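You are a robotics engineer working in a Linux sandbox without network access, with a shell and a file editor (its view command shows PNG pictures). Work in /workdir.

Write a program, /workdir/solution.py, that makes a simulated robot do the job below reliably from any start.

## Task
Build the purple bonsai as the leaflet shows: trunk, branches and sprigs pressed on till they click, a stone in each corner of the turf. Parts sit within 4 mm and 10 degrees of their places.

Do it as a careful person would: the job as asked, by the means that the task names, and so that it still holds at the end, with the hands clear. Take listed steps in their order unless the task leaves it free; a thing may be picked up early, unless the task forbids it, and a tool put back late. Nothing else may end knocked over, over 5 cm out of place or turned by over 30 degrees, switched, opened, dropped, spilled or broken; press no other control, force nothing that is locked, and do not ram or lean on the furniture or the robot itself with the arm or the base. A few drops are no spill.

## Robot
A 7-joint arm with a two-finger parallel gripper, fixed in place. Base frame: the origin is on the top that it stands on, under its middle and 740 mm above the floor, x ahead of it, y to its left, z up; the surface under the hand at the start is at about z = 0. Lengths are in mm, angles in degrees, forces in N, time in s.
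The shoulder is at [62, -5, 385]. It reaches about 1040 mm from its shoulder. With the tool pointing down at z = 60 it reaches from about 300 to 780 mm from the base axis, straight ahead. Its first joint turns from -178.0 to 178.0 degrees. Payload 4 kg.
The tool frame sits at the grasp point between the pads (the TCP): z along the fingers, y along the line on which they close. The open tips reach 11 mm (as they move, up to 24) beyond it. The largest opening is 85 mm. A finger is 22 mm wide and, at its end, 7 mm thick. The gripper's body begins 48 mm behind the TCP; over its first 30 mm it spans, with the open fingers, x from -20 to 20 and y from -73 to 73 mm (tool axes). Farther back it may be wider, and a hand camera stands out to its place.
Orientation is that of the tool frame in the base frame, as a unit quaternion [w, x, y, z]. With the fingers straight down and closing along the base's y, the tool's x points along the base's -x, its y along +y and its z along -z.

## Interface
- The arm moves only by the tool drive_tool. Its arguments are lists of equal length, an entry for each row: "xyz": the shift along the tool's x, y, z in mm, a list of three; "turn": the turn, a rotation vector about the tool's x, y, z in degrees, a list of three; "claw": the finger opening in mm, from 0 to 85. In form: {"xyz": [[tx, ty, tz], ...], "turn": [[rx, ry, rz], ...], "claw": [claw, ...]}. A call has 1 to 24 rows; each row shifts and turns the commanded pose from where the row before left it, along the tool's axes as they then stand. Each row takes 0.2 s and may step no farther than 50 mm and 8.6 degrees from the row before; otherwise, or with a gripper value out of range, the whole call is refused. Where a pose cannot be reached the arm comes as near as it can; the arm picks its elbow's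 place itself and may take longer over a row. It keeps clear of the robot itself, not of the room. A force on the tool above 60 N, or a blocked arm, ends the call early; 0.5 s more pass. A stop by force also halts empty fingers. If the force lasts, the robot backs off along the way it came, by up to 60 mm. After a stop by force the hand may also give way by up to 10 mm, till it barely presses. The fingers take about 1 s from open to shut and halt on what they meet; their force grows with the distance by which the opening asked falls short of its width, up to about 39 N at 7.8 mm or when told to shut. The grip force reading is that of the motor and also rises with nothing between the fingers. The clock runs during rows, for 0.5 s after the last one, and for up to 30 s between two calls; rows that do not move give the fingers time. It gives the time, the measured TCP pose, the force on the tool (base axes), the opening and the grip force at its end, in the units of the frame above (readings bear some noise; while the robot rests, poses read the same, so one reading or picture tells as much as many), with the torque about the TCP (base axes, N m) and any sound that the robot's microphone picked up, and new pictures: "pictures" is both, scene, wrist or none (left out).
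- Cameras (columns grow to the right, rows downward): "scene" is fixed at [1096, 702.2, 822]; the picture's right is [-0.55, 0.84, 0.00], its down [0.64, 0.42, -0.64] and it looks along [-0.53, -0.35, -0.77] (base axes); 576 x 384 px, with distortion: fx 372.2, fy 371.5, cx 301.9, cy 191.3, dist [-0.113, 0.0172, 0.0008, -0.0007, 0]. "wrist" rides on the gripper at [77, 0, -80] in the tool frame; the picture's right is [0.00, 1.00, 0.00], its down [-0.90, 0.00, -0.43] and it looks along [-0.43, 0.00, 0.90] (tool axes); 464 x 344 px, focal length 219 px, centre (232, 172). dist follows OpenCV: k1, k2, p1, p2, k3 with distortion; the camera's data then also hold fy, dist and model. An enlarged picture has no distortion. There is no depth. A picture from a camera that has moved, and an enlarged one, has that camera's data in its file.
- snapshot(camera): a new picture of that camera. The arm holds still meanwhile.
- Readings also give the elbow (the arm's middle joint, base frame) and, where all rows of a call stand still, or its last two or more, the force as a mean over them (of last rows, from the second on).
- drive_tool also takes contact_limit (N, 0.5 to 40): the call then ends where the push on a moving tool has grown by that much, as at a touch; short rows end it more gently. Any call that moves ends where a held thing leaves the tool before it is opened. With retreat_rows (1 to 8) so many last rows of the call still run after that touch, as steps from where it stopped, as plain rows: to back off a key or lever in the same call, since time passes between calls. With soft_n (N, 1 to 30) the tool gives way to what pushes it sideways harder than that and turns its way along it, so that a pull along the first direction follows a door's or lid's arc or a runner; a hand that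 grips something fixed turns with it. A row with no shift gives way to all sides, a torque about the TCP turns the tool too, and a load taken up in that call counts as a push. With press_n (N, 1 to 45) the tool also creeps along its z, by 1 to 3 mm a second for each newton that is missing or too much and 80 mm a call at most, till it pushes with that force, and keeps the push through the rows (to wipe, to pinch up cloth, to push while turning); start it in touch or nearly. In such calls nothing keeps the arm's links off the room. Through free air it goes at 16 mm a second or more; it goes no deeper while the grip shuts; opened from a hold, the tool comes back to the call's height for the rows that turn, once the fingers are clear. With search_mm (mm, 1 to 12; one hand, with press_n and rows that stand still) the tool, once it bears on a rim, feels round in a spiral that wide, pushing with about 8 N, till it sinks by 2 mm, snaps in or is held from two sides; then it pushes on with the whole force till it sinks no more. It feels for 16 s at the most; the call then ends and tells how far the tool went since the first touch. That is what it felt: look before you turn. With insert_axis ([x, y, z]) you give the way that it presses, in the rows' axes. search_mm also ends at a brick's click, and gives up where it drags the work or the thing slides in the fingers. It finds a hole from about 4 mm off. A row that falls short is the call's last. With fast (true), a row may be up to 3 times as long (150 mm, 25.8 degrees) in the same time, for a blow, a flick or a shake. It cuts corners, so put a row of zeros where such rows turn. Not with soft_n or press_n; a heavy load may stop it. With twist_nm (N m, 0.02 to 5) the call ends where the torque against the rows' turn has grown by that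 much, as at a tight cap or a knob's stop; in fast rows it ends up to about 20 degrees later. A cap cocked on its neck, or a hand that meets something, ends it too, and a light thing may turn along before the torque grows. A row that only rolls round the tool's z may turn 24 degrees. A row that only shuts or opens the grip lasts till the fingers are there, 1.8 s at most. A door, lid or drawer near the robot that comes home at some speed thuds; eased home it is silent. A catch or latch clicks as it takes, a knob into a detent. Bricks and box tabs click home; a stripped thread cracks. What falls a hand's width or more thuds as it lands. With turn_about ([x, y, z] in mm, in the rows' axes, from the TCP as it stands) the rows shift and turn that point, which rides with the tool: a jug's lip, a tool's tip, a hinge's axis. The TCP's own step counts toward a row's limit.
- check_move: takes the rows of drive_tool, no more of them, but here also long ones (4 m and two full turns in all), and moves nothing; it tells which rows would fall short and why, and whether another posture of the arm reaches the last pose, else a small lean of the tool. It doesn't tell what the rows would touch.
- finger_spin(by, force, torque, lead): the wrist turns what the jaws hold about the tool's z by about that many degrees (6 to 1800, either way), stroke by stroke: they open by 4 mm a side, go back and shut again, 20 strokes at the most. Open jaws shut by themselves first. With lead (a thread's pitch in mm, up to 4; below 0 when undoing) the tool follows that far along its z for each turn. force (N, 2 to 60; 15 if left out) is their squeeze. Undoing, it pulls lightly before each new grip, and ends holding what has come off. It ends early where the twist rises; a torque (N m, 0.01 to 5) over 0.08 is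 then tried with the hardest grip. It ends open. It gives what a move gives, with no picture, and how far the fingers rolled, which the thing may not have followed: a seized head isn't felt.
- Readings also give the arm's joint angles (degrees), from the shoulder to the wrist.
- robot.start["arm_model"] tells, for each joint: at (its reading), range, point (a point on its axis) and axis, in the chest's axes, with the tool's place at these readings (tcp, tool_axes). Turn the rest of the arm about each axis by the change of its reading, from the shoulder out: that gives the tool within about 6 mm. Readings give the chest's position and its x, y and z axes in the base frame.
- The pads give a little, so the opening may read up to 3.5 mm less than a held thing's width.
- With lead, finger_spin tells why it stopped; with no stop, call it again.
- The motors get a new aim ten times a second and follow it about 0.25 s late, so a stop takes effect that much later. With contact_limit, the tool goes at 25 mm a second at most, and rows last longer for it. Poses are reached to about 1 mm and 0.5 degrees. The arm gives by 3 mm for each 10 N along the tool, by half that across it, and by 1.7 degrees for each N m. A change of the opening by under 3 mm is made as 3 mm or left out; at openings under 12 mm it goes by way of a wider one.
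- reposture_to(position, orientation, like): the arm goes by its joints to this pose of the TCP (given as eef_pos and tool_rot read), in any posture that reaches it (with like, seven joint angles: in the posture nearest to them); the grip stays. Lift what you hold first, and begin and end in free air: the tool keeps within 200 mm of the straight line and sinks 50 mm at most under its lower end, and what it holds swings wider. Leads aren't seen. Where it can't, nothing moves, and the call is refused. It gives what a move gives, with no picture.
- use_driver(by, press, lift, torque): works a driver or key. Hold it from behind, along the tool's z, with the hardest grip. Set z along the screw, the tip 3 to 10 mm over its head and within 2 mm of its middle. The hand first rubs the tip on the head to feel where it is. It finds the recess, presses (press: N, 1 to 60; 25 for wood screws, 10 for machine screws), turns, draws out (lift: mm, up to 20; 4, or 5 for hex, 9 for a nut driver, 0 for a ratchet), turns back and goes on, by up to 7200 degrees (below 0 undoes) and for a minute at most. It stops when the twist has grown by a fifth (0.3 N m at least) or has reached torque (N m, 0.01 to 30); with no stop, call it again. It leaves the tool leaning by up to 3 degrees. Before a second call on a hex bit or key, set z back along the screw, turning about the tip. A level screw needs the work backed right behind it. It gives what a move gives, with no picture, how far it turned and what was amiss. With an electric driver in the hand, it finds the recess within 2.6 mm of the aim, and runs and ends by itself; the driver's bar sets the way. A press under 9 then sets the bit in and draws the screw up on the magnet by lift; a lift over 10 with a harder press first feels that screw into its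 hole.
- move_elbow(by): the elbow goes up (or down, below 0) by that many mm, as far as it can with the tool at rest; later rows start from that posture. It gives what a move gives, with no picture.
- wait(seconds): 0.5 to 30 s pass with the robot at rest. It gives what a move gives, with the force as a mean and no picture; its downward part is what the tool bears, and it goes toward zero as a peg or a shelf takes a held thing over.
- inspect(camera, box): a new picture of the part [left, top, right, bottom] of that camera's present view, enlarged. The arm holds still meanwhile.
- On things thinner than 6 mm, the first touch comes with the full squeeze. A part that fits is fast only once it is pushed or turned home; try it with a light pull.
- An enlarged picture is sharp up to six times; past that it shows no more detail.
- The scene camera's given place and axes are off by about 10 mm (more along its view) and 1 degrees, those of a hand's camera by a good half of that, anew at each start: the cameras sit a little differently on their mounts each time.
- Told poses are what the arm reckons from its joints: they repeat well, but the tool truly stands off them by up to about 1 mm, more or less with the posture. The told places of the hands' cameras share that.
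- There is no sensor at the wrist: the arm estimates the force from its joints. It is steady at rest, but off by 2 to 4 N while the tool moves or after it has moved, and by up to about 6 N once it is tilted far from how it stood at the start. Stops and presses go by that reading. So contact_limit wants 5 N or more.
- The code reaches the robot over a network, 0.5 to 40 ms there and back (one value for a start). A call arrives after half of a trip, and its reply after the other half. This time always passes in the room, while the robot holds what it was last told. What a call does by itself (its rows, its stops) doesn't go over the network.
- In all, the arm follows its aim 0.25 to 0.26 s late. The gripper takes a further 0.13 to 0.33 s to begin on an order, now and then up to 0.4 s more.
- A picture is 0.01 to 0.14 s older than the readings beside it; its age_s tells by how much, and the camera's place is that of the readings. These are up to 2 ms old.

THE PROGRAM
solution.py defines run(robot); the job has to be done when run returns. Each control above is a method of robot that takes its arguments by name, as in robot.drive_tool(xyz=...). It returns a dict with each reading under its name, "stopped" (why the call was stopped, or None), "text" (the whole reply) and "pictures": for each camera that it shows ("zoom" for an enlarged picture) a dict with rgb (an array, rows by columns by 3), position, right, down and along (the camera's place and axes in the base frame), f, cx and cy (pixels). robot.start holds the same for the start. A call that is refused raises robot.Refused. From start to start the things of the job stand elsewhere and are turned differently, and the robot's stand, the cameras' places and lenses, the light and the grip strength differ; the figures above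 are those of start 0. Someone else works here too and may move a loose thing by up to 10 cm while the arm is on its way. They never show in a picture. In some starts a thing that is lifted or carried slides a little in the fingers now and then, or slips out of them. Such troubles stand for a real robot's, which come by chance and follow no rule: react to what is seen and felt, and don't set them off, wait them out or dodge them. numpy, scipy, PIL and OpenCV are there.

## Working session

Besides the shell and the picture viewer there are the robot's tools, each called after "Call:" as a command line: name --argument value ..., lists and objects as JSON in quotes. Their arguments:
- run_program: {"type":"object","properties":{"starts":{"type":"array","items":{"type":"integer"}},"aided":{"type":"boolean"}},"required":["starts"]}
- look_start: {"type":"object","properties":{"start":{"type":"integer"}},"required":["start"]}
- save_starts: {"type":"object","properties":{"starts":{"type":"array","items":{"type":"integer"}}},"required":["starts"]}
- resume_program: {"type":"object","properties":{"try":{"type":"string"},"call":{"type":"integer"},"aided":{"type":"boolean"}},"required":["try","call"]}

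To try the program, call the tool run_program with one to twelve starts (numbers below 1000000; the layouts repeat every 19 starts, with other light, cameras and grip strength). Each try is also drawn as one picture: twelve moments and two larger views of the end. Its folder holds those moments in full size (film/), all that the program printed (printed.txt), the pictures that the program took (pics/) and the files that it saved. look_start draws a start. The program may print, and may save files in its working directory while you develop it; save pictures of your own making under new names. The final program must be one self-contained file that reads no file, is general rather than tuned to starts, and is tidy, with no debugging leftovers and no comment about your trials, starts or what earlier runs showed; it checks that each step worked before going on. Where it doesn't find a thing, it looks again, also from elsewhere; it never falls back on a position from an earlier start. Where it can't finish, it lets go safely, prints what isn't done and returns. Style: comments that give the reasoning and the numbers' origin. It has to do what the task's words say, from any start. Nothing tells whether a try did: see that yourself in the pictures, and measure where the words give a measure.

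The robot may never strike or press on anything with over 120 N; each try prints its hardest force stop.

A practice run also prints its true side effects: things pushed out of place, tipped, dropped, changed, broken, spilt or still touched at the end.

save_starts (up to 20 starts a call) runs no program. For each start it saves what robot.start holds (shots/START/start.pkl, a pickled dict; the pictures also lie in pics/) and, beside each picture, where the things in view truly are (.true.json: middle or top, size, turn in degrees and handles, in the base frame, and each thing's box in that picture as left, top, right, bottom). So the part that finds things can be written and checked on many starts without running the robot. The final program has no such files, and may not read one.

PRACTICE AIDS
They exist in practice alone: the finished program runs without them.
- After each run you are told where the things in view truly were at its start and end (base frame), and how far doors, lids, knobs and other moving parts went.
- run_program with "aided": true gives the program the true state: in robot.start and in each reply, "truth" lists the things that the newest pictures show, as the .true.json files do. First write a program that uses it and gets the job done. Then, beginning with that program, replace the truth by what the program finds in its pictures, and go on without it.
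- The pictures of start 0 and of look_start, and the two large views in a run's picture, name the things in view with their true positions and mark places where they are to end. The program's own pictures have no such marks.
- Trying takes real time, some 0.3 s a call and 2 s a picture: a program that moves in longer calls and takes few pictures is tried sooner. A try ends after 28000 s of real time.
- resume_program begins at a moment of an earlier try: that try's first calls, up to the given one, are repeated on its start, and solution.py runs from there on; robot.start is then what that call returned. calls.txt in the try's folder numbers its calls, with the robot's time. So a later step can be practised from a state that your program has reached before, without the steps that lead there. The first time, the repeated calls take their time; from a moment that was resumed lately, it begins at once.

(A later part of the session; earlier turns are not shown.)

```bash
cd /workdir; cat src/50_plan* src/60_arm*
```

```text
# ---------------------------------------------------------------- keeping clear and planning

class Trouble(Exception):
    """A step did not work as planned."""


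def faces(corners):
    """The planes (outward normal, offset) of a convex block."""
    return np.unique(ConvexHull(corners).equations.round(4), axis=0).astype(np.float32)


# The robot's own stand, measured in pictures: the plate, the foot under it, the pole and the arm's column.
STAND_BLOCKS = [faces(block((-97, 123), (-135, 220), (50, 104))), faces(drum(0, 0, -10, 60, 115, count=8)),
                faces(drum(-55, 175, 100, 1500, 45, count=8))]
STAND_BALLS = loop_balls([(-89, -127, 96), (115, -127, 96), (115, 212, 96), (-89, 212, 96)], 8, 16)
COLUMN = faces(drum(60, 0, 100, 440, 62, count=8))


class Obstacles:
    """What the robot has to keep clear of: convex blocks and balls. Gaps are told up to FAR."""

    FAR = 40.0

    def __init__(self, blocks, balls):
        self.blocks, self.balls = blocks, np.vstack(balls)
        self.tree = cKDTree(self.balls[:, :3])

    def block_gap(self, points, radii=0.0, blocks=None):
        """The least gap of each group of balls (groups x balls x 3) to the blocks."""
        points = points.astype(np.float32)
        gaps = np.full(len(points), self.FAR)
        middle = points.mean(1)
        size = norm(points - middle[:, None]).max(1) + np.max(radii)
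        for planes in blocks or self.blocks + [COLUMN]:
            near = (middle @ planes[:, :3].T + planes[:, 3]).max(1) < size + self.FAR
            outside = np.full(points[near].shape[:2], -np.inf, np.float32)
            for plane in planes:
                np.maximum(outside, points[near] @ plane[:3] + plane[3], outside)
            gaps[near] = np.minimum(gaps[near], (outside - radii).min(1))
        return gaps

    def ball_gap(self, points, radii):
        distance, nearest = self.tree.query(points, 3, distance_upper_bound=self.FAR + np.max(radii) + 10)
        return np.minimum(((distance - np.r_[self.balls[:, 3], 0][nearest]).min(-1) - radii).min(1), self.FAR)

    def hand_gap(self, tools, opening, most=FAR):
        near = self.balls[cKDTree(tools[:, :3, 3] - 110 * tools[:, :3, 2]).query(self.balls[:, :3])[0] < 170 + most]
        return np.minimum(self.block_gap(apply(tools, hand_corners(opening))), gap_to_balls(tools, opening, near, most=most))

    def load_gap(self, tools, load):
        points = apply(tools, load[:, :3])
        return np.minimum(self.block_gap(points, load[:, 3]), self.ball_gap(points, load[:, 3]))

    def arm_gap(self, kin, q):
        """The links, about 95 mm thick, as rows of balls."""
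        tools, points, _ = kin.chain(q)
        shoulder, elbow, wrist, flange = points[:, 1], points[:, 3], points[:, 5], tools[:, :3, 3] - 255 * tools[:, :3, 2]
        upper = shoulder[:, None] + np.linspace(0.4, 1, 5)[:, None] * (elbow - shoulder)[:, None]
        fore = np.concatenate([elbow[:, None] + np.linspace(0.15, 1, 6)[:, None] * (wrist - elbow)[:, None], flange[:, None]], 1)
        return np.minimum.reduce([self.block_gap(upper, 55, self.blocks), self.block_gap(fore, 52), self.ball_gap(fore, 52)])


JOINT_WEIGHT = np.array([1.0, 1.0, 0.6, 0.8, 0.5, 0.6, 0.25])  # about how far each joint swings the hand
SWIVELS = (0, -25, 25, -55, 55)


def short_of(value, wish):
    """0 where a value is as good as wished, rising to 1 as it falls to nothing."""
    return np.clip(1 - value / wish, 0, None)


def best_postures(kin, obstacles, stations, near):
    """For tool poses that follow each other on short straight ways (stations x ways x 4 x 4): the cost of each way
    (inf where the arm cannot go it) and the best posture at its first station."""
    q = np.stack([kin.postures(station, SWIVELS) for station in stations])
    slack = kin.slack(q).min(0)
    fine = (slack > 3) & (np.abs(q - q[0]).max((0, 3)) < 50)
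    cost = np.full(fine.shape, np.inf)
    if fine.any():
        ways = q[:, fine]
        gap_left = np.min([obstacles.arm_gap(kin, postures) for postures in ways[:2]], 0)
        # A straight wrist or elbow makes small moves of the tool into large ones of the joints.
        bent = short_of(np.abs(ways[..., 5]).min(0), 25) + short_of(ways[..., 3].min(0), 25)
        cost[fine] = np.where(gap_left > 4, 2 * short_of(slack[fine], 15) + 2 * short_of(gap_left, 30) + 2 * bent
                              + np.abs(ways[0] - near) @ JOINT_WEIGHT / 300, np.inf)
    cost += np.tile(np.abs(SWIVELS), 2) / 120
    best = cost.argmin(1)
    rows = np.arange(len(best))
    return cost[rows, best], q[0, rows, best]


BACK_OFF, LIFT = 70.0, 40.0  # the open hand comes and goes along its fingers; the full hand goes up and down


def rate_grips(kin, obstacles, tools, widths, spare, near, least=1.2):
    """The cost of taking or leaving a thing with the hand at each of these poses, and the postures there."""
    clear = np.full(len(tools), 8.0)
    for width in np.unique(widths):
        for back, up, opening in ([(0, 0, width), (0, 0, width + spare)] + [(b, 0, width + spare) for b in (20, 45, BACK_OFF)]
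                                  + [(0, u, width) for u in (15, LIFT)]):
            rows = np.nonzero((widths == width) & (clear > least))[0]
            moved = shifted(tools[rows] @ pose([0, 0, -back]), up * UP)
            over_table = apply(moved, hand_corners(opening))[..., 2].min(1, initial=99) > least
            clear[rows[~over_table]] = least
            if over_table.any():
                rows = rows[over_table]
                clear[rows] = np.minimum(clear[rows], obstacles.hand_gap(moved[over_table], opening, 8) - 0.04 * (back + up))
    cost, q = np.full(len(tools), np.inf), np.zeros((len(tools), 7))
    rows = clear > least
    if rows.any():
        at = tools[rows]
        cost[rows], q[rows] = best_postures(kin, obstacles, [at, at @ pose([0, 0, -BACK_OFF]), shifted(at, LIFT * UP)], near)
    return cost + 4 * short_of(clear, 7) ** 2, q


def loose_grips(kin, obstacles, part, count=1500):
    """Random pinches on a part's holds, among those that the arm can reach and that keep the hand off the table."""
    random, kind, many = np.random.default_rng(part.failures), part.kind, 20 * count
    holds = kind.holds[random.integers(len(kind.holds), size=many)]
    widths = 2 * holds[:, 3]
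    fingers = -heading(random.uniform(0, 360, many), np.degrees(np.arcsin(random.uniform(0.15, 1, many))))
    axes = frame_zy(fingers, np.cross(UP, fingers) + 1e-6) @ axis_turns(UP, random.normal(0, 25, many) + random.choice((0, 180), many))
    upright = fingers[:, 2] < -0.9
    axes[upright] = axes[upright] @ axis_turns(UP, random.uniform(0, 360, upright.sum()))
    depth = random.uniform(3.5, 10, many)  # of the pad past the hold's middle
    tools = pose(apply(part.pose, holds[:, :3]), axes) @ pose(np.column_stack([random.uniform(-5, 5, many), 0 * depth, depth - tip_depth(widths)]))
    rows = np.nonzero((kin.slack(kin.postures(tools, (0, -40, 40))) > 3).any(1))[0][:4 * count]
    for width in np.unique(widths):
        some = rows[widths[rows] == width]
        rows = np.setdiff1d(rows, some[obstacles.block_gap(apply(tools[some], hand_corners(width + kind.spare))) < 1])
    rows = rows[:count]
    weight_arm = norm(holds[rows, :3] - kind.middle) / 60  # far from its middle a part hangs askew
    return kind.pinches(inv(part.pose) @ tools[rows], widths[rows], 1.5 + weight_arm + short_of(depth[rows], 7))


def find_route(kin, obstacles, start, goal, opening, load=None, allowed=None):
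    """Postures to go through, joint by joint, or None. Tries the shortest ways through a cloud of raised postures
    and checks only those. `allowed` says where the tool may be."""

    def gaps(q):
        tools = kin.forward(q)
        found = np.minimum(obstacles.hand_gap(tools, opening, 25), obstacles.arm_gap(kin, q))
        found = found if load is None else np.minimum(found, obstacles.load_gap(tools, load))
        return (found if allowed is None else np.where(allowed(tools[:, :3, 3]), found, -1)), tools[:, :3, 3]

    end_gaps, ends = gaps(np.array([start, goal]))

    def free(q):
        """20 mm to spare, except near an end that is itself closer than that to something."""
        found, places = gaps(q)
        return found > np.minimum(20, (end_gaps - 1.5 + 0.12 * norm(places[:, None] - ends)).min(1))

    def way_is_free(a, b):
        steps = int(np.abs(b - a) @ JOINT_WEIGHT / 1.8) + 3
        return free(np.linspace(a, b, steps)).all()

    if way_is_free(start, goal):
        return [goal]
    random = np.random.default_rng(0)
    for count, scatter in ((50, 10), (200, 30)):
        share = np.r_[np.zeros(count // 4), np.ones(count // 4), random.random(count // 2)]
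        cloud = start + share[:, None] * (goal - start)
        cloud += random.normal(0, scatter, cloud.shape) * (0.15 + 4 * share * (1 - share))[:, None]
        tools = kin.forward(cloud) @ pose(np.outer(random.uniform(0, 80, len(cloud)), -UP))
        cloud = kin.refine(shifted(tools, np.outer(random.uniform(0, 10 * scatter + 130, len(cloud)), UP)), cloud, 4)[0]
        nodes = np.vstack([start, goal, cloud[free(cloud) & (kin.slack(cloud) > 4)]])
        length = norm((nodes[:, None] - nodes) * JOINT_WEIGHT) + 12
        length[0, 1] = length[1, 0] = 0  # no link
        known = set()
        for _ in range(3 * count):
            before = dijkstra(length, indices=1, return_predecessors=True)[1]
            if before[0] < 0:
                break
            route = [0]
            while route[-1] != 1:
                route.append(before[route[-1]])
            for a, b in zip(route, route[1:]):
                if (a, b) not in known and not way_is_free(nodes[a], nodes[b]):
                    length[a, b] = length[b, a] = 0
                    break
                known.add((a, b))
            else:
                return list(nodes[route[1:]])
    return None


# ---------------------------------------------------------------- driving the arm

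class Arm:
    """The robot's controls, with what has to be remembered between calls."""

    def __init__(self, robot):
        self.robot, self.reading = robot, robot.start
        self.kin = Kinematics(robot.start)
        self.aim = self.tool  # rows count from the commanded pose, not from the measured one
        self.claw = 85.0
        self.mount = NOMINAL_MOUNT
        self.scene = View(robot.start["pictures"]["scene"], robot_body(self.kin, self.joints, self.opening))
        self.wrist = robot.start["pictures"]["wrist"]
        self.settled, self.scene_is_calibrated = True, False
        self.clicks = 0  # how many snaps the microphone has heard

    @property
    def tool(self):
        w, x, y, z = self.reading["tool_rot"]
        return pose(self.reading["eef_pos"], Rotation.from_quat([x, y, z, w]).as_matrix())

    @property
    def joints(self):
        return np.array(self.reading["joint angles"], float)

    @property
    def opening(self):
        return float(self.reading["grip_width"])

    @property
    def force(self):
        return np.array(self.reading["ft_force"], float)

    def call(self, control, **arguments):
        try:
            self.reading = getattr(self.robot, control)(**arguments)
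        except self.robot.Refused as refusal:
            raise Trouble(f"{control} was refused: {refusal}") from None
        self.settled = False
        self.clicks += sum(line.count("snap") + line.count("click") for line in self.reading["text"].splitlines() if line.startswith("heard"))
        log(control, {k: v for k, v in arguments.items() if k not in ("xyz", "turn", "claw", "like", "orientation", "position")}, "->", brief(self.reading))  # DEV
        return self.reading["stopped"]

    def drive(self, poses, **options):
        """Rows through these poses. Returns why the call was stopped, or None."""
        steps = inv(np.array([self.aim, *poses[:-1]])) @ np.array(poses)
        stopped = self.call("drive_tool", xyz=steps[:, :3, 3].tolist(), turn=rotvec(steps[:, :3, :3]).tolist(),
                            claw=[self.claw] * len(poses), **options)
        self.aim = self.tool if stopped or "press_n" in options or gap(self.tool, poses[-1])[0] > 6 else poses[-1]
        return stopped

    def line(self, target, step=25.0, **options):
        """Straight to a pose, ending with a still row in which the arm catches up."""
        distance, angle = gap(self.aim, target)
        count = int(np.clip(np.ceil(max(distance / step, angle / 6)), 1, 23))
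        return self.drive([between(self.aim, target, k / count) for k in range(1, count + 1)] + [target], **options)

    def glide(self, target, step=25.0):
        """A straight move that should meet nothing."""
        stopped = self.line(target, step)
        if stopped or gap(self.tool, target)[0] > 6:
            raise Trouble(f"a straight move fell short ({stopped})")
        self.settled = True

    def grip(self, opening):
        opening = float(np.clip(opening, 0, 85))
        if opening != self.claw:
            self.claw = opening
            self.drive([self.aim])

    def rest(self):
        if not self.settled:
            self.call("wait", seconds=0.5)
            self.settled = True

    def follow(self, route):
        """Goes through postures, in hops short enough for the robot to take them joint by joint as planned."""
        for goal in route:
            start = self.joints
            hops = int(max(np.abs(goal - start) @ JOINT_WEIGHT / 110, np.abs(goal - start).max() / 120)) + 1
            for share in np.arange(1, hops + 1) / hops:
                self.hop(start + share * (goal - start))

    def hop(self, q, splits=2):
        target = self.kin.forward(q)
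        x, y, z, w = Rotation.from_matrix(target[:3, :3]).as_quat().tolist()
        try:
            stopped = self.call("reposture_to", position=target[:3, 3].tolist(), orientation=[w, x, y, z], like=q.tolist())
        except Trouble:
            if splits == 0:
                raise
            self.hop((self.joints + q) / 2, splits - 1)
            return self.hop(q, splits - 1)
        log("   dq", (self.joints - q).round())  # DEV
        self.aim = self.tool if stopped else target
        if stopped:
            raise Trouble(f"the arm was stopped on its way ({stopped})")

    def camera(self):
        """The hand camera as it stands, without a new picture."""
        return View(self.wrist, hand_body(self.opening), self.tool, self.mount)

    def look(self, at=None, radius=None, camera="wrist"):
        """A new picture: the whole view, or enlarged to show a ball of this radius round a point."""
        self.rest()
        whole = self.camera() if camera == "wrist" else self.scene
        if at is None or not whole.shows(at):
            reply = self.robot.snapshot(camera=camera)
        else:
            middle, depth = whole.project(at)
            share = np.clip(2 * radius * whole.focal[1] / depth / whole.size[1], 1 / 6, 1)
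            corner = np.clip(middle - share * whole.size / 2, 0, (1 - share) * whole.size)
            reply = self.robot.inspect(camera=camera, box=[*corner.tolist(), *(corner + share * whole.size).tolist()])
        picture = reply["pictures"].get("zoom") or reply["pictures"][camera]
        DEV["truth"] = reply.get("truth")  # DEV
        if camera == "wrist":
            view = View(picture, hand_body(self.opening), self.tool, self.mount)
        else:
            view = View(picture, robot_body(self.kin, self.joints, self.opening))
            view.pose = self.scene.pose
        keep(view, picture, self)  # DEV
        return view
```

```bash
cd /workdir; cat src/80_bench*
```

```text
# ---------------------------------------------------------------- the work bench: what is where, and moving over it

BLACK_KINDS = (TRUNK, *BRANCHES.values())
ALL_KINDS = (SPRIG, STONE, *BLACK_KINDS)
LEAFLET = Shape([("white", sheet((-210.4, 210.4), (5, 306)))])
STAND_SCREEN = screen_of([block((-97, 123), (-135, 220), (50, 104)), drum(60, 0, 100, 440, 55, count=8), drum(-55, 175, 100, 600, 35, count=8)])
POT = np.vstack([rounded(117, 72, 14, RIM + 1), rounded(117, 72, 14, 56), rounded(102, 57, 14, 0)])


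class Bench:
    def __init__(self, robot):
        self.arm = Arm(robot)
        self.kin = self.arm.kin
        self.planter = self.table = self.leaflet = self.held = None
        self.boards, self.loose = [], []
        self.built = []  # the steps that are done
        self.surveyed, self.stale, self.counted = False, False, 0

    def tree(self):
        return [Part(step.kind, self.planter.pose @ step.seat) for step in self.built]

    def obstacles(self, without=None):
        """Till all things are found, the lowest 130 mm over the table count as taken, and the leaflet as larger."""
        doubt = 3 if self.surveyed else 35
        tent = np.vstack([sheet((-212 - doubt, 212 + doubt), (0, 308 + doubt)) - doubt * EY, block((-212, 212), (0, 260), [0])])
        rims = [chain_balls([(*a, 3), (*b, 3)], 8) for a, b in ((tent[0], tent[1]), (tent[1], tent[3]), (tent[3], tent[2]))]
        walls = [[0, -1, 0, TABLE_DEPTH - 45], [-1, 0, 0, TABLE_HALF + 250]]  # the bamboo wall's rails; the side wall
        things = [thing for thing in (self.planter, *self.boards, *self.loose, *self.tree()) if thing is not without]
        blocks = [np.float32([[0, 0, 1, 0 if self.surveyed else -130]]), faces(apply(self.leaflet, tent)), *STAND_BLOCKS,
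                  *(np.float32([wall] @ inv(self.table)) for wall in walls),
                  *(faces(apply(thing.pose, thing.kind.core)) for thing in things if thing.kind.core is not None)]
        return Obstacles(blocks, [STAND_BALLS, placed_balls(self.leaflet, np.vstack(rims))] + [thing.balls for thing in things])

    def over_table(self, points, margin):
        local = apply(inv(self.table), points)
        return (np.abs(local[..., 0]) < TABLE_HALF - margin) & (local[..., 1] > margin) & (local[..., 1] < TABLE_DEPTH - margin)

    def in_planter(self, points, margin=0):
        return np.all(np.abs(apply(inv(self.planter.pose), points)[..., :2]) - margin < [110, 65], -1)

    def travel(self, q, tool, obstacles):
        """To a tool pose, in a posture near q. What is carried stays over the table, in case it should slip."""
        q, miss = self.kin.refine(tool, q)
        ends = np.array([self.arm.tool[:3, 3], tool[:3, 3]])

        def allowed(places):
            return self.over_table(places, 60) | (norm((places[:, None] - ends)[..., :2]).min(1) < 70) | (self.held is None)

        load = self.held.balls if self.held else None
        route = find_route(self.kin, obstacles, self.arm.joints, q, round(self.arm.opening), load, allowed) if miss < 2 else None
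        log("route", None if route is None else len(route), "miss %.1f" % miss, q.round())  # DEV
        if route is not None:
            self.arm.follow(route)
        return route is not None

    def vantage(self, target, distance, unlike=(), elevations=(88, 70, 55), rolled=False, steep=False):
        """Shows the hand camera a target, from a side (or with a roll) unlike that of earlier views. The target is
        put 12 degrees above the picture's middle, away from the fingers."""
        obstacles = self.obstacles()
        sides = np.vstack([heading(np.arange(0, 360, 30.0 if e < 85 else 360), e) for e in elevations])
        sight = target + sides[:, None] * np.arange(55, distance, 12)[:, None]
        hidden = short_of(np.minimum(obstacles.ball_gap(sight, 0), obstacles.block_gap(sight)), 20) if self.surveyed else 0 * sides[:, 0]
        axes = frame_zy(-sides, EY)[:, None] @ axis_turns(UP, np.arange(0, 360, 30.0)) @ rot([-12, 0, 0])
        cameras = pose((target + distance * sides)[:, None], axes).reshape(-1, 4, 4)
        tools = cameras @ inv(self.arm.mount)
        cost, q = best_postures(self.kin, obstacles, [tools], self.arm.joints)
        cost += np.repeat(6 * hidden + 3 * steep * norm(sides[:, :2]), axes.shape[1]) + np.where(obstacles.hand_gap(tools, round(self.arm.opening)) > 25, 0, np.inf)
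        for view in unlike:
            cost += 5 * short_of(angle_between(cameras[:, :3, 3] - target, view.pose[:3, 3] - target), 42)
            cost += 3 * rolled * short_of(angle_between(cameras[:, :3, 0], view.pose[:3, 0]), 80)
        if not any(self.travel(q[k], tools[k], obstacles) for k in np.argsort(cost)[:6] if np.isfinite(cost[k])):
            if distance > 450:
                raise Trouble("no place to look from")
            self.vantage(target, distance + 90, unlike, elevations, rolled, steep)

    def look_round(self, target, distance, radius, count, elevations=(88, 70, 55), from_above=False):
        views = []
        for _ in range(count):
            self.vantage(target, distance, views, elevations, steep=from_above and not views)
            views.append(self.arm.look(target, radius))
        return views

    def find_room(self, view):
        planter = self.planter.pose if self.planter else find_planter([view])
        leaflet = None if planter is None else find_leaflet([view], planter)
        if leaflet is not None:
            self.planter = self.planter or Part(PLANTER, planter, play=(15, 15, 0.5, 0.05, 0.05, 5))
            self.leaflet, self.table = leaflet, find_table([view], leaflet)
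        return leaflet is not None

    def calibrate(self):
        """Finds the planter, and with it how the two cameras really sit. Returns the views."""
        arm = self.arm
        arm.glide(shifted(arm.aim, max(420 - arm.aim[2, 3], 20) * UP))  # the leaflet is 270 mm high
        if not self.find_room(arm.scene) and not self.find_room(arm.look(camera="scene")):
            raise Trouble("the planter and the leaflet are not to be seen")
        DEV["tag"] = "cal"  # DEV
        views = []
        for distance in (400, 300, 260, 330, 260, 400):
            middle = apply(self.planter.pose, [0, 0, 60])
            self.vantage(middle, distance, views, rolled=True)
            views.append(arm.look(middle, 130 if distance < 400 else 220))
            if len(views) == 1 and (found := find_planter(views)) is not None:
                self.planter.pose = found
        arm.mount = fit([self.planter], views, (20, 15, 10, 6, 4, 3, 2, 1.2, 0.8, 0.6), NOMINAL_MOUNT)
        ends = self.planter.pose @ level_poses([0, 0, 0], 180)
        self.planter.pose = ends[probe_score(ends, DISC_PROBES, views).argmax()]
        arm.mount = fit([self.planter], views, mount=arm.mount)
        log("planter", self.planter.pose[:3, 3], azimuth_of(self.planter.pose[:3, 0]), "match", self.planter.match, probe_score(ends, DISC_PROBES, views), "mount", arm.mount[:3, 3])  # DEV
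        if self.planter.match < 0.4:
            raise Trouble("the planter could not be measured")
        return views

    def screened(self, views, pot=True):
        """The views, knowing what stands in the way of the loose parts."""
        screens = [STAND_SCREEN, screen_of([sheet((-215, 215), (0, 312))], self.leaflet)] + bool(pot) * [screen_of([POT], self.planter.pose)]
        return [view.behind(screens + self.tree()) for view in views]

    def assembly(self, play, pivot=(0, 0, 0)):
        """The planter and all that is on it, as one body. Stones lie less exactly, so they only hide things."""
        solids, limbs = [(COLOURS[colour], corners) for colour, corners in PLANTER.shape.solids], []
        for step in self.built:
            shape = step.kind.shape
            solids += [("hidden" if step.kind is STONE else COLOURS[colour], apply(step.seat, corners)) for colour, corners in shape.solids]
            limbs += [placed_balls(step.seat, limb) for limb in shape.limbs]
        return Body(Shape(solids, limbs), self.planter.pose, play, pivot=pivot)

    def follow_planter(self, views):
        """Finds the planter again, where it was or elsewhere."""
        found = find_planter(views)
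        starts = [self.planter.pose, *([] if found is None else found @ level_poses([0, 0, 0], 180))]
        bodies = []
        for start in starts:
            if angle_between(start[:3, 0], self.planter.pose[:3, 0]) < 90:
                bodies.append(self.assembly((8, 8, 0.3, 0.05, 0.05, 4)))
                bodies[-1].pose = start
                fit(bodies[-1:], views, (12, 8, 5, 3, 2, 1.2, 0.8))
        log("follow planter", [(b.pose[:3, 3], b.match) for b in bodies])  # DEV
        self.planter.pose = max(bodies, key=lambda body: body.match).pose

    def survey(self, views=()):
        """Looks over both halves of the table with both cameras, and finds everything anew."""
        arm, halves = self.arm, []
        for x in (330, -370):
            DEV["tag"] = "near" if x > 0 else "far"  # DEV
            halves.append(self.look_round(apply(self.table, [x, 240, 20]), 420, 400, 3))
            DEV["tag"] = "scene"  # DEV
            close = arm.look(apply(self.planter.pose, [0, 0, 60]), 150, "scene")
            if not arm.scene_is_calibrated and (found := calibrate_scene(close, self.planter.pose)) is not None:
                arm.scene.pose, arm.scene_is_calibrated = found, True
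                self.find_room(arm.scene)
            halves[-1].append(arm.look(apply(self.table, [-x, 240, 20]), 300, "scene"))
        (*near, far_scene), (*far, near_scene) = halves
        if arm.scene_is_calibrated:
            far_scene.pose = arm.scene.pose
            near, far = near + [near_scene], far + [far_scene]
        if self.counted:
            self.follow_planter([*near, *far])
        leaflet = Body(LEAFLET, self.leaflet, (10, 10, 0.1, 0.1, 0.1, 2))
        fit([leaflet], [view.behind([screen_of([POT], self.planter.pose)]) for view in [*views, *near, *far]], (15, 10, 6, 4, 3, 2))
        log("leaflet match", leaflet.match, (leaflet.pose - self.leaflet)[:3, 3])  # DEV
        self.leaflet, self.surveyed = leaflet.pose, True
        boards = [find_board(kind, self.screened(some), apply(self.table, block(side * np.arange(100, 550, 20), np.arange(100, 450, 20), [0])))
                  for kind, some, side in zip(BOARDS, (near, far), (1, -1))]
        self.boards, self.loose = [board for board in boards if board], []
        self.take_stock([*views, *near, *far], apply(self.table, [0, 300, 0]), 800, ALL_KINDS)
        self.stale, self.counted = False, len(self.loose) + len(self.built)

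    def places(self, middle, radius):
        """A fine grid of points on the table, the boards and the turf, and which of them are in the planter."""
        places = around(middle * [1, 1, 0], radius, 7)
        on_leaflet, in_planter = apply(inv(self.leaflet), places), np.abs(apply(inv(self.planter.pose), places))
        inside = np.all(in_planter < [100, 55, 9], 1)
        free = inside | np.any(in_planter > [112, 67, 9], 1)
        free &= self.over_table(places, -12) & (norm(places - middle * [1, 1, 0]) < radius)
        free &= (np.abs(on_leaflet[:, 0]) > 212) | (on_leaflet[:, 1] < -5)
        for board in self.boards:
            places[np.all(np.abs(apply(inv(board.pose), places)) <= board.kind.core[-1], 1), 2] = BOARD_TOP
        places[inside, 2] = TURF
        return places[free], inside[free]

    def take_stock(self, views, middle, radius, kinds):
        """Finds the loose parts of these kinds round a point. They replace those that were thought to be there."""
        places, inside = self.places(middle, radius)
        outer, inner = self.screened(views), self.screened(views, pot=False)
        found = []
        for kind, finder in ((SPRIG, find_sprigs), (STONE, find_stones)):
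            if kind in kinds:
                found += finder(outer, places[~inside]) + (finder(inner, places[inside]) if self.built and inside.any() else [])
        for some, level in [(outer, 0)] + [(inner, TURF)] * bool(self.built and inside.any()):  # the turf is dark and green too
            wanted = [kind for kind in BLACK_KINDS if kind in kinds and all(part.kind is not kind for part in self.built + found)]
            found += find_black_parts(wanted, some, level, lambda p: self.over_table(p, -20) & (norm((p - middle)[:, :2]) < radius + 60)
                                      & (self.in_planter(p, 40) | (level == 0))) if wanted else []
        found = [part for part in found if not any(overlap(part, other) for other in self.tree())]

        def outdated(old):
            in_sight = sum(view.probe("open", ring(old.middle, 12, 6)).min() > 0.5 for view in outer) >= 2
            return (any(new.kind is old.kind and (old.kind in BLACK_KINDS or norm(new.middle - old.middle) < 25) for new in found)
                    or old.kind in kinds and in_sight and norm((old.middle - middle)[:2]) < radius - 25)

        self.loose = [old for old in self.loose if not outdated(old)] + found
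        for part in found:
            part.views = inner if part.middle[2] > TURF else outer
        log("stock", [(p.kind.name[:5], *p.middle.round().astype(int).tolist(), round(float(angle_between(p.pose[:3, 2], UP)))) for p in found], len(self.loose))  # DEV
        return found
```

```bash
cd /workdir; cat src/85_hold*
```

```text
# ---------------------------------------------------------------- taking, holding and laying down

EASE = 5  # how much wider than a part the fingers open to leave it


class Step:
    """One part's place on the planter or on its mate, and how far the peg or pin there goes into it."""

    def __init__(self, name, kind, place, depth=0.0, mate=None):
        self.name, self.kind, self.place, self.depth, self.mate = name, kind, place, depth, mate
        self.measured = None  # where the part is seen to sit: the pegs leave it about 3 degrees of play
        self.turns = level_poses([0, 0, 0], 15 if kind is SPRIG else 360)  # a sprig is round
        if kind is STONE:  # a finger just fits between it and the rim if it sits 1.6 mm farther from that side
            self.turns = pose(-1.6 * np.sign(place[:3, 3]) * [EX, EY])

    @property
    def seat(self):
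        """The part's pose in the planter's frame."""
        if self.measured is not None:
            return self.measured
        return self.place if self.mate is None else self.mate.seat @ self.place


def leaflet_steps():
    """In the leaflet's order. Within one of its pictures the lower pins come first, while the hand has room there."""
    trunk = Step("trunk", TRUNK, TRUNK_SEAT, 17.4)
    branches = {colour: Step(BRANCHES[colour].name, BRANCHES[colour], pose(top, rot(azimuth * UP)), PEG_LENGTH, trunk)
                for colour, (top, azimuth) in STUBS.items()}
    steps = [*(Step(f"stone {k + 1}", STONE, place) for k, place in enumerate(STONE_PLACES)), trunk, *branches.values()]
    for mates in ((trunk, branches["blue"]), [branches["red"]], [branches["yellow"]]):
        sprigs = [Step(f"sprig {k + 1} on the {mate.name}", SPRIG, pose(pin), PIN_LENGTH, mate)
                  for mate in mates for k, pin in enumerate(mate.kind.pins)]
        steps += sorted(sprigs, key=lambda step: step.seat[2, 3])
    return steps


class Handler(Bench):
    def rate(self, poses, grips, obstacles, spare, least=1.2):
        """Costs and postures (poses x grips) of the hand at a part that stands at one of these poses."""
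        tools = np.reshape(poses, (-1, 1, 4, 4)) @ grips["tool"]
        widths = np.broadcast_to(grips["width"], tools.shape[:2])
        cost, q = rate_grips(self.kin, obstacles, tools.reshape(-1, 4, 4), widths.ravel(), spare, self.arm.joints, least)
        return cost.reshape(tools.shape[:2]), q.reshape(*tools.shape[:2], 7)

    def seat_costs(self, step, without):
        """For each firm grip, the cost of putting the part in its place with it."""
        grips, stone = step.kind.grips, step.kind is STONE
        seats = self.planter.pose @ step.seat @ (step.turns if stone else np.eye(4))
        cost = self.rate(seats, grips, self.obstacles(without), EASE, 0 if stone else 1.2)[0].min(0)
        if step.kind is SPRIG:  # grips that differ only by a turn about the stem serve alike
            family = np.unique(grips["tool"][:, 2].round(2) + 0.0, axis=0, return_inverse=True)[1].ravel()
            cost = np.array([cost[family == k].min() for k in range(family.max() + 1)])[family]
        return cost + grips["cost"]

    def pick_costs(self, part, grips):
        """Grips like those that have failed on the part cost more."""
        cost, q = self.rate(part.pose, grips, self.obstacles(part), part.kind.spare)
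        for tool in part.tried:
            cost[0] += 4 * (norm(grips["tool"][:, :3, 3] - tool[:3, 3]) < 12) * (angle_between(grips["tool"][:, :3, 1], tool[:3, 1]) < 20)
        return cost[0], q[0]

    def free_spots(self, obstacles, count=5):
        """Places on the bare table with much room round them and in easy reach."""
        places = apply(self.table, block(np.arange(-540, 541, 20), np.arange(100, 500, 20), [0]))
        room = cKDTree(obstacles.balls[obstacles.balls[:, 2] < 250, :2]).query(places[:, :2])[0]
        merit = np.minimum(room, 130) - 0.3 * np.maximum(np.abs(norm(places - self.kin.shoulder * [1, 1, 0]) - 560) - 120, 0)
        merit[obstacles.block_gap((places + 12 * UP)[:, None]) < 10] = -np.inf
        return [T[:3, 3] for T in distinct(pose(places[np.argsort(-merit)]), count, 55, 0)]

    def spread_out(self, kind, rests, obstacles):
        """These ways for a part to lie, turned every way on the free spots."""
        rests = (level_poses(self.free_spots(obstacles), 30)[:, None] @ np.array(rests)).reshape(-1, 4, 4)
        return rests[obstacles.load_gap(shifted(rests, 9 * UP), kind.balls) > 6]

    def plan_rests(self, kind, seat_cost, obstacles):
        """Poses to lay a part down in, each with the cost of getting it from there to its place."""
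        rests, finals = self.spread_out(kind, kind.rests, obstacles), some_best(seat_cost, 60)
        if not len(rests) or not len(finals):
            raise Trouble(f"no way to turn the {kind.name} over")
        onward = (self.rate(rests, subset(kind.grips, finals), obstacles, kind.spare)[0] + seat_cost[finals]).min(1)
        return rests, np.minimum(onward, 25)  # a poor rest may still lead to a better one

    def locate(self, part):
        """Looks at a part from two sides, or more if its outline is not clear, and farther round if it is not there."""
        DEV["tag"] = "locate"  # DEV
        kind, views, new = part.kind, [], None
        for elevations in ((88, 70, 55, 42), (88, 70, 55, 42), (55, 42, 30), (70, 55, 42)):
            self.vantage(part.middle, 230, views, elevations, steep=kind is STONE and not views)
            views.append(self.arm.look(part.middle, kind.reach + 55))
            if len(views) > 1:
                found = [p for p in self.take_stock(views, part.middle, kind.reach + 40, {SPRIG, STONE, kind}) if p.kind is kind]
                new = min(found, key=lambda p: norm(p.middle - part.middle), default=None)
                if new is not None:
                    fit([new], new.views, (5, 3, 2, 1.2, 0.8, 0.6))
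                    log("located match %.2f" % new.match, new.seen); note_truth(new)  # DEV
                    if new.match > 0.45 and new.seen > 15:
                        break
                elif len(views) > 2:
                    break
        if new is None:
            self.loose = [other for other in self.loose if other is not part]
            self.search(part.middle, kind.reach + 115)
            raise Trouble(f"the {kind.name} is not where it was")
        new.tried = part.tried if norm(new.middle - part.middle) < 6 else []
        new.failures = part.failures
        return new

    def search(self, middle, radius):
        DEV["tag"] = "search"  # DEV
        self.take_stock(self.look_round(middle, 350, radius + 15, 3), middle, radius, ALL_KINDS)

    def plan_detour(self, part, seat_cost):
        """The ways to take a part and lay it down so that it can be taken better: grips, costs, postures,
        and the rests with their onward costs."""
        obstacles = self.obstacles(part)
        rests, onward = self.plan_rests(part.kind, seat_cost, obstacles)
        loose = loose_grips(self.kin, obstacles, part)
        grips = {key: np.concatenate([part.kind.grips[key], loose[key]]) for key in loose}
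        cost, q = self.pick_costs(part, grips)
        picks, best = some_best(cost + grips["cost"], 80), some_best(onward, 80)
        grips, cost, q = subset(grips, picks), cost[picks], q[picks]
        if len(picks):
            cost += grips["cost"] + (self.rate(rests[best], grips, obstacles, EASE)[0] + onward[best, None]).min(0)
        return grips, cost, q, rests, onward

    def choose(self, step):
        """The loose part that is easiest to bring to this step's place, and what each grip costs there."""
        kind = step.kind
        parts = [part for part in self.loose if part.kind is kind]
        if not parts:
            self.stale = True
            raise Trouble(f"no {kind.name} is to be found")
        parts = [part for part in parts if self.in_planter(part.middle) and part.failures < 3][:1] or parts  # those are in the way
        seat_cost = self.seat_costs(step, parts[0] if len(parts) == 1 else None)
        costs = [self.pick_costs(part, kind.grips)[0] for part in parts]
        ranks = [min((cost + seat_cost).min(), cost.min() + 20, 60) + 4 * part.failures for cost, part in zip(costs, parts)]
        log("ranks", np.array(ranks))  # DEV
        return parts[np.argmin(ranks)], seat_cost

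    def fetch(self, step):
        """Takes a part for this step, if need be by way of laying it down otherwise. Returns when it is held ready."""
        kind = step.kind
        for _ in range(4):
            part, seat_cost = self.choose(step)
            part = self.locate(part)
            part.failures += 1  # this stays on its record only if it is left lying
            cost, q = self.pick_costs(part, kind.grips)
            log("pick", np.isfinite(cost).sum(), "seat", np.isfinite(seat_cost).sum(), "both", np.isfinite(cost + seat_cost).sum(), "best %.1f" % (cost + seat_cost).min())  # DEV
            direct = cost + seat_cost
            if direct.min() > 9:
                grips, detour, detour_q, rests, onward = self.plan_detour(part, seat_cost)
                log("detour %.1f" % detour.min(initial=99), len(detour), len(rests))  # DEV
                if detour.min(initial=np.inf) + 3 < direct.min():
                    self.pick(part, grips, detour, detour_q)
                    self.lay_down(rests, onward)
                    continue
            return self.pick(part, kind.grips, direct, q)
        raise Trouble(f"the {kind.name} does not come to lie in a useful way")

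    def grasp(self, part, grips, cost, q):
        """Shuts the fingers on a loose part with the cheapest grip that the arm can get to."""
        arm, kind = self.arm, part.kind
        for k in np.argsort(cost)[:8]:
            if np.isfinite(cost[k]):
                arm.grip(grips["width"][k] + kind.spare)
                if self.travel(q[k], part.pose @ grips["tool"][k] @ pose([0, 0, -BACK_OFF]), self.obstacles()):
                    break
        else:
            raise Trouble(f"the {kind.name} is out of reach")
        grip, width = grips["tool"][k], grips["width"][k]
        part.tried = part.tried + [grip]
        log("grip", k, "cost %.1f" % cost[k], "width", width, "z in part", grip[:3, 2], "at", grip[:3, 3], "z", (part.pose @ grip)[:3, 2])  # DEV
        DEV["tag"] = "before"  # DEV
        view = self.screened([arm.look(part.middle, kind.reach + 12)], pot=part.middle[2] < TURF)
        before = part.pose  # DEV
        if presence(part, view) < 0.3:
            raise Trouble(f"the {kind.name} has been moved")
        fit([part], part.views + view, (5, 3, 2, 1.2, 0.8, 0.6))
        log("sharpened %.1f %.1f" % gap(before, part.pose), "match %.2f" % part.match, part.seen); note_truth(part)  # DEV
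        at = part.pose @ grip
        at = shifted(at, max(2.0 - apply(at, hand_corners(width))[:, 2].min(), 0) * UP)
        arm.glide(at @ pose([0, 0, -38]), 15)
        if not arm.line(at, 5, contact_limit=7) or gap(arm.tool, at)[0] < 2.5:
            arm.grip(0)
            arm.rest()
            # The pads read up to 3.5 mm under a part's width, limbs are knotty, a crown gives and a stone may turn.
            if max(width - (14 if kind in (SPRIG, STONE) else 7), 3) < arm.opening < width + 7:
                self.loose.remove(part)
                self.held = Part(kind, inv(arm.tool) @ part.pose, HOLD_PLAY)
                self.held.held, self.held.width = True, self.width_held(kind)
                return
        arm.grip(width + kind.spare)
        arm.line(arm.aim @ pose([0, 0, -BACK_OFF]), 12)
        raise Trouble(f"the fingers did not get round the {kind.name}")

    def width_held(self, kind):
        """In steps of 3 mm, so that the few shapes of the hand can be kept. A crown springs back to 42 mm."""
        return max(3 * np.ceil(self.arm.opening / 3), 42 * (kind is SPRIG and self.arm.opening > 20))

    def pick(self, part, grips, cost, q):
        arm = self.arm
        self.grasp(part, grips, cost, q)
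        at = arm.aim
        if arm.line(shifted(at, LIFT * UP), 5, contact_limit=25) and self.holding():
            arm.line(at, 3, contact_limit=8)
            self.loose.append(part)
            self.let_go()
            raise Trouble(f"the {part.kind.name} does not come free")
        self.measure_held()

    def holding(self):
        """Fingers that are told to shut end at 0 if nothing is between them."""
        self.arm.rest()
        return self.held is not None and self.arm.opening > 2.5

    def measure_held(self):
        """Finds out how the part sits in the fingers now."""
        arm, held = self.arm, self.held
        if not self.holding():
            raise Trouble(f"the {held.kind.name} has slipped out of the fingers")
        DEV["tag"] = "held"  # DEV
        view = arm.look(apply(arm.tool, held.middle), held.kind.reach + 12)
        before = held.pose  # DEV
        found = find_in_hand(held, view, arm.opening)
        held.width = self.width_held(held.kind)
        log("in hand", (held.pose - before)[:3, 3], rotvec(held.pose[:3, :3] @ before[:3, :3].T), "match %.2f" % held.match, held.seen); note_truth(held, arm.tool)  # DEV
        if not found:
            raise Trouble(f"the {held.kind.name} is not to be made out in the fingers")

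    def bring(self, goals, extra=0.0):
        """Carries the held part over the best of these goals, and returns that."""
        held, obstacles = self.held, self.obstacles()
        tools = goals @ inv(held.pose)
        cost, q = rate_grips(self.kin, obstacles, tools, np.full(len(tools), held.width), EASE, self.arm.joints, -1.5)
        cost += extra
        log("bring", np.sort(cost)[:4])  # DEV
        for k in np.argsort(cost)[:6]:
            if np.isfinite(cost[k]) and self.travel(q[k], shifted(tools[k], LIFT * UP), obstacles):
                return goals[k]
        raise Trouble(f"no way to carry the {held.kind.name} there")

    def let_go(self):
        arm = self.arm
        arm.grip(self.held.width + EASE)
        self.held = None
        arm.line(arm.aim @ pose([0, 0, -BACK_OFF]), 10)

    def lay_down(self, rests=(), onward=()):
        """Lays the held part down in one of these poses. Failing that, it is set down as it hangs in the fingers."""
        arm, held, kind = self.arm, self.held, self.held.kind
        hanging = pose(axes=arm.tool[:3, :3] @ held.pose[:3, :3])
        balls = placed_balls(hanging, kind.balls)
        hanging = shifted(hanging, -np.r_[apply(hanging, kind.middle)[:2], np.min(balls[:, 2] - balls[:, 3])])
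        anyhow = self.spread_out(kind, [hanging, *kind.rests], self.obstacles())
        rest = self.bring(np.array([*rests, *anyhow]), np.r_[onward, np.full(len(anyhow), 30)])
        at = rest @ inv(held.pose)
        arm.line(shifted(at, -3 * UP), 4, contact_limit=5)
        if not self.holding():
            raise Trouble(f"the {kind.name} has slipped out of the fingers")
        log("laid down at", (arm.tool - at)[:3, 3], rest[:3, 3], rest[:3, 2])  # DEV
        self.loose.append(Part(kind, rest))
        self.let_go()

    def recover(self):
        """After a mishap: lays down what is still held, or looks for what has dropped."""
        if self.holding():
            self.lay_down()
        elif self.held is not None:
            fallen, self.held = apply(self.arm.tool, self.held.middle), None
            self.arm.grip(30)
            self.search(fallen * [1, 1, 0] + 25 * UP, 200)


def subset(grips, rows):
    return {key: column[rows] for key, column in grips.items()}


def some_best(cost, count):
    """Indices of finite costs: the best, and an even spread of the rest for variety."""
    order = np.argsort(cost)[:np.isfinite(cost).sum()]
    rest = order[count // 2:]
    return np.r_[order[:count // 2], rest[::max(2 * len(rest) // count, 1)]].astype(int)
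```

```bash
cd /workdir; cat src/90_job*; cat exp/state.py; cat tr.sh ln.sh
```

```text
# ---------------------------------------------------------------- building

PART_COUNT = 18


class Job(Handler):
    def check_planter(self):
        """Measures the planter anew from where the hand is, which also takes out the arm's error in this posture."""
        DEV["tag"] = "planter"  # DEV
        view = self.arm.look(apply(self.planter.pose, [0, 0, 90]), 140)
        body = self.assembly((3, 3, 0.3, 0.05, 0.05, 1.5))
        fit([body], [view.behind([self.held])], (6, 4, 2.5, 1.5, 1, 0.7))
        log("planter moved", (body.pose - self.planter.pose)[:3, 3], "%.1f" % gap(body.pose, self.planter.pose)[1], "match %.2f" % body.match, body.seen)  # DEV
        if body.match < 0.3:
            self.stale = True
            raise Trouble("the planter has been moved")
        self.planter.pose = body.pose

    def line_up(self, step, place):
        """Brings the held part 8 mm over its peg, and measures both in one picture. Returns the tool pose at which
        the part is home."""
        arm, held, height = self.arm, self.held, step.depth + 8
        arm.glide(shifted(self.planter.pose @ place @ inv(held.pose), height * UP), 8)
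        DEV["tag"] = "lineup"  # DEV
        view = arm.look(apply(self.planter.pose @ place, [0, 0, height]), {SPRIG: 30, STONE: 45}.get(step.kind, 60))
        body = self.assembly((1.5, 1.5, 0.4, 0.2, 0.2, 0.5), place[:3, 3])
        before = held.pose  # DEV
        held.play = 0.6 * HOLD_PLAY
        fit([held, body], [view], (4, 3, 2, 1.2, 0.8, 0.6))
        log("line up: held", (held.pose - before)[:3, 3], rotvec(held.pose[:3, :3] @ before[:3, :3].T), "match %.2f" % held.match, held.seen, "target", ((body.pose - self.planter.pose) @ place)[:3, 3], "match %.2f" % body.match, body.seen); note_truth(held, arm.tool)  # DEV
        target = body.pose if body.match > 0.3 else self.planter.pose
        return arm.aim @ inv(arm.tool) @ target @ place @ inv(held.pose)

    def push(self, force, **options):
        """Pushes straight down."""
        arm = self.arm
        return arm.drive([arm.aim] * 4, press_n=force, insert_axis=(-arm.aim[2, :3]).tolist(), **options)

    def enter(self, step, home):
        """Lowers the held part over its peg, feeling round if it bears on the peg's end. Tells whether it is on:
        a part that sinks past its place has missed."""
        arm = self.arm
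        arm.glide(shifted(home, (step.depth + 4) * UP), 3)
        arm.line(shifted(home, -5 * UP), 2, contact_limit=6)
        log("touch at", (arm.tool - home)[:3, 3])  # DEV
        if (arm.tool - home)[2, 3] > step.depth / 2:
            self.push(9, search_mm=4)
            log("searched to", (arm.tool - home)[:3, 3])  # DEV
        return -4 < (arm.tool - home)[2, 3] < step.depth / 2

    def press(self, home, clicks):
        """Presses harder and harder till a new click is heard, and takes the load off again."""
        arm = self.arm
        for force in (8, 12, 16, 21, 27, 35, 45):
            if arm.clicks > clicks or (arm.tool - home)[2, 3] < -8:
                break
            self.push(force)
            log("pressed", force, "to", (arm.tool - home)[:3, 3])  # DEV
        arm.rest()
        log("rested at", (arm.tool - home)[:3, 3], arm.force)  # DEV
        for _ in range(8):
            if arm.force[2] < 4:
                break
            arm.drive([shifted(arm.aim, 0.25 * arm.force[2] * UP)] * 2)
            log("eased at", (arm.tool - home)[:3, 3], arm.force)  # DEV
        return arm.clicks > clicks

    def press_anew(self, step, clicks):
        """Takes a new, firm hold of a part that is on its peg, and presses it home."""
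        part = Part(step.kind, self.planter.pose @ step.seat, (1, 1, 2, 2, 2, 2))
        grips = subset(step.kind.grips, on_axis(step.kind.grips["tool"]))
        cost, q = self.pick_costs(part, grips)
        self.loose.append(part)
        self.grasp(part, grips, cost + grips["cost"], q)
        clicked = self.press(self.arm.tool, clicks)
        self.let_go()
        if not clicked:
            self.loose.append(part)
            raise Trouble(f"the {step.name} does not click")

    def put(self, step):
        arm, held = self.arm, self.held
        for _ in range(2):  # a part that has slid in the fingers on the way wants another pose of the hand
            before = held.pose
            place = inv(self.planter.pose) @ self.bring(self.planter.pose @ step.seat @ step.turns)
            self.measure_held()
            if np.all(np.less(gap(before, held.pose), (4, 6))):
                break
        self.check_planter()
        clicks = arm.clicks
        for _ in range(3):
            home = self.line_up(step, place)
            if step.kind is STONE:
                arm.glide(shifted(home, 4 * UP), 3)
                arm.line(shifted(home, -4 * UP), 2, contact_limit=5)
                return self.let_go()
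            if self.enter(step, home) or arm.clicks > clicks:
                break
            arm.line(shifted(arm.aim, (home[2, 3] + step.depth + 12 - arm.aim[2, 3]) * UP), 4)
            self.measure_held()
        else:
            arm.line(shifted(arm.aim, 20 * UP), 8)
            raise Trouble(f"the {step.name} does not go on")
        clicked = on_axis(inv(held.pose)) and self.press(home, clicks) or arm.clicks > clicks
        self.let_go()
        if not clicked:
            self.press_anew(step, clicks)

    def check(self, step):
        """Measures a stone in its place against the rim. A trunk or a branch has clicked, so it is there, but how it
        is turned matters for the parts that go on it."""
        DEV["tag"] = "after"  # DEV
        kind, at = step.kind, self.planter.pose @ step.seat
        part = Part(kind, at, (3, 3, 0.3, 0.5, 0.5, 8) if kind is STONE else (0.6, 0.6, 0.6, 0.7, 0.7, 2))
        part.pivot, base = np.zeros(3), self.assembly((1.5, 1.5, 0.3, 0.05, 0.05, 0.7))
        self.built.append(step)
        views = self.look_round(part.middle, 250, kind.reach + 55, 2, from_above=kind is STONE)
        fit([part, base], views, (5, 4, 3, 2, 1.2, 0.8, 0.6))
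        seen = inv(base.pose) @ part.pose
        log("check", (seen - step.seat)[:3, 3], rotvec(seen[:3, :3] @ step.seat[:3, :3].T), "match %.2f %.2f" % (part.match, base.match), "base", (base.pose - self.planter.pose)[:3, 3]); note_truth(part)  # DEV
        if part.match > 0.3 and np.all(np.less(gap(seen, step.seat), (3.2, 7))):
            step.measured = seen
        elif kind is STONE:
            self.built.remove(step)
            self.loose.append(part)
            raise Trouble(f"{step.name} is not in its place")

    def do(self, step, tries=6):
        """Tries one step till it is done, putting right what goes wrong in between."""
        for _ in range(tries):
            try:
                self.recover()
                if step in self.built:
                    return
                if self.stale or len(self.loose) + len(self.built) < min(self.counted, PART_COUNT):
                    self.survey()
                self.fetch(step)
                dump(self, "held%d" % len(self.built))  # DEV
                self.put(step)
                return self.built.append(step) if step.kind is SPRIG else self.check(step)
            except Trouble as trouble:
                log("TROUBLE", trouble)  # DEV
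                print(f"{step.name}: {trouble}")

    def build(self, steps):
        """A step that will not work is tried once more at the end, when the table is clearer."""
        for step in 2 * steps:
            if step not in self.built and (step.mate is None or step.mate in self.built):
                if steps.index(step) > STOP: return  # DEV
                log("=====", step.name)  # DEV
                self.do(step)
                dump(self, "done%d" % steps.index(step))  # DEV

    def leave(self):
        """Empties the hand and takes it well away from the tree."""
        try:
            if self.holding():
                self.lay_down()
            self.held = None
            self.vantage(apply(self.planter.pose, [0, 0, 150]), 400)
        except Trouble:
            if self.holding():  # set it down right here
                self.arm.line(shifted(self.arm.aim, -self.arm.aim[2, 3] * UP), contact_limit=5)
                self.let_go()


def on_axis(tools):
    """Whether grips (in the part's frame) pinch it over its socket, where a press does not tilt it."""
    return norm(apply(tools, [0, 0, 15])[..., :2]) < 22


def run(robot):
    DEV["robot"] = robot; DEV["start"] = robot.start  # DEV
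    steps, job = leaflet_steps(), None  # DEV
    if RESUME: job = load(robot, RESUME, steps); HOOK(job, steps)  # DEV
    job = job or Job(robot)  # DEV
    try:
        if not RESUME: job.survey(job.calibrate()); dump(job, "bench")  # DEV
        job.build(steps)
    except Trouble as trouble:
        print("Stopped:", trouble)
    except Exception as e: import traceback; print(repr(e)); log(traceback.format_exc())  # DEV
    save("views", DEV["views"])  # DEV
    if job.planter is not None:
        job.leave()
    left = [step.name for step in steps if step not in job.built]
    print("Not done: " + ", ".join(left) if left else "The bonsai is built.")
KINDS = {k.name: k for k in (PLANTER, STONE, SPRIG, *BLACK_KINDS, *BOARDS)}
def dump(job, name):
    a = job.arm
    P = lambda p: (p.kind.name, p.pose)
    save(name, dict(table=job.table, leaflet=job.leaflet, planter=job.planter.pose, mount=a.mount, scene=a.scene.pose, cal=a.scene_is_calibrated, aim=a.aim, claw=a.claw,
        boards=[P(p) for p in job.boards], loose=[P(p) for p in job.loose], built=[(s.name, s.measured) for s in job.built], counted=job.counted, new=1,
        held=None if job.held is None else (*P(job.held), job.held.width), t=a.reading["t"], reading={k: v for k, v in a.reading.items() if k not in ("truth", "pictures")}, start={k: v for k, v in DEV["start"].items() if k != "truth"}))
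    log("STATE", name, "t", a.reading["t"])
def load(robot, path, steps):
    S = pickle.load(open(path, "rb"))
    now = robot.start
    class R:
        start = S["start"]
    job = Job(R); a = job.arm; a.robot = robot; a.reading = now; DEV["start"] = S["start"]
    if "joint angles" not in now: a.call("wait", seconds=0.5)
    a.mount, a.scene.pose, a.scene_is_calibrated, a.aim, a.claw = S["mount"], S["scene"], S["cal"], S["aim"], S["claw"]
    job.table, job.leaflet, job.surveyed = S["table"], S["leaflet"], True
    job.planter = Part(PLANTER, S["planter"], play=(15, 15, 0.5, 0.05, 0.05, 5))
    job.boards = [Part(KINDS[k], T) for k, T in S["boards"]]; job.loose = [Part(KINDS[k], T) for k, T in S["loose"]]
    for name, seat in S["built"]:
        s = [s for s in steps if s.name == name][0]; s.measured = seat if "new" in S else None; job.built.append(s)
    job.counted = S.get("counted", 18)
    if S["held"]:
        k, T, w = S["held"]; job.held = Part(KINDS[k], T, (1.2, 1.0, 1.2, 3, 6, 3)); job.held.held, job.held.width = True, w
        if k == "sprig": job.held.shape = sprig_shape(min(a.opening / 40, 1))
    return job
#!/bin/bash
# tr.sh run [n] : steps and troubles, compact
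for d in /workdir/runs/$1*; do echo "## $d"; grep -n "=====\|TROUBLE\|Error" $d/log.txt | sed -e 's/===== /|/; s/TROUBLE/!/; s/ on the / /; s/ branch//; s/  */ /g; s/: */:/' | head -${2:-30} | tr '\n' ';' | cut -c1-${W:-1500}; echo; done
#!/bin/bash
# ln.sh run_start from to : compact log lines
f=$(ls -d /workdir/runs/$1*|head -1)/log.txt
sed -n "$2,$3p" $f | grep -v " dq \|${X:-picture}\| wait \|reposture\| route \|STATE\|^ *[~^]*$\|drive_tool {} -> [^|]*$" | sed -e "s/joints allow a turn[^|]*//; s/np.float64//g; s/array//g; s/drive_tool/D/; s/contact_limit/cl/; s/'insert_axis': \[[^]]*\]//; s/the commanded pose.*//; s/: the force on the tool changed.*//; s/  */ /g" | cut -c1-${W:-200}
```

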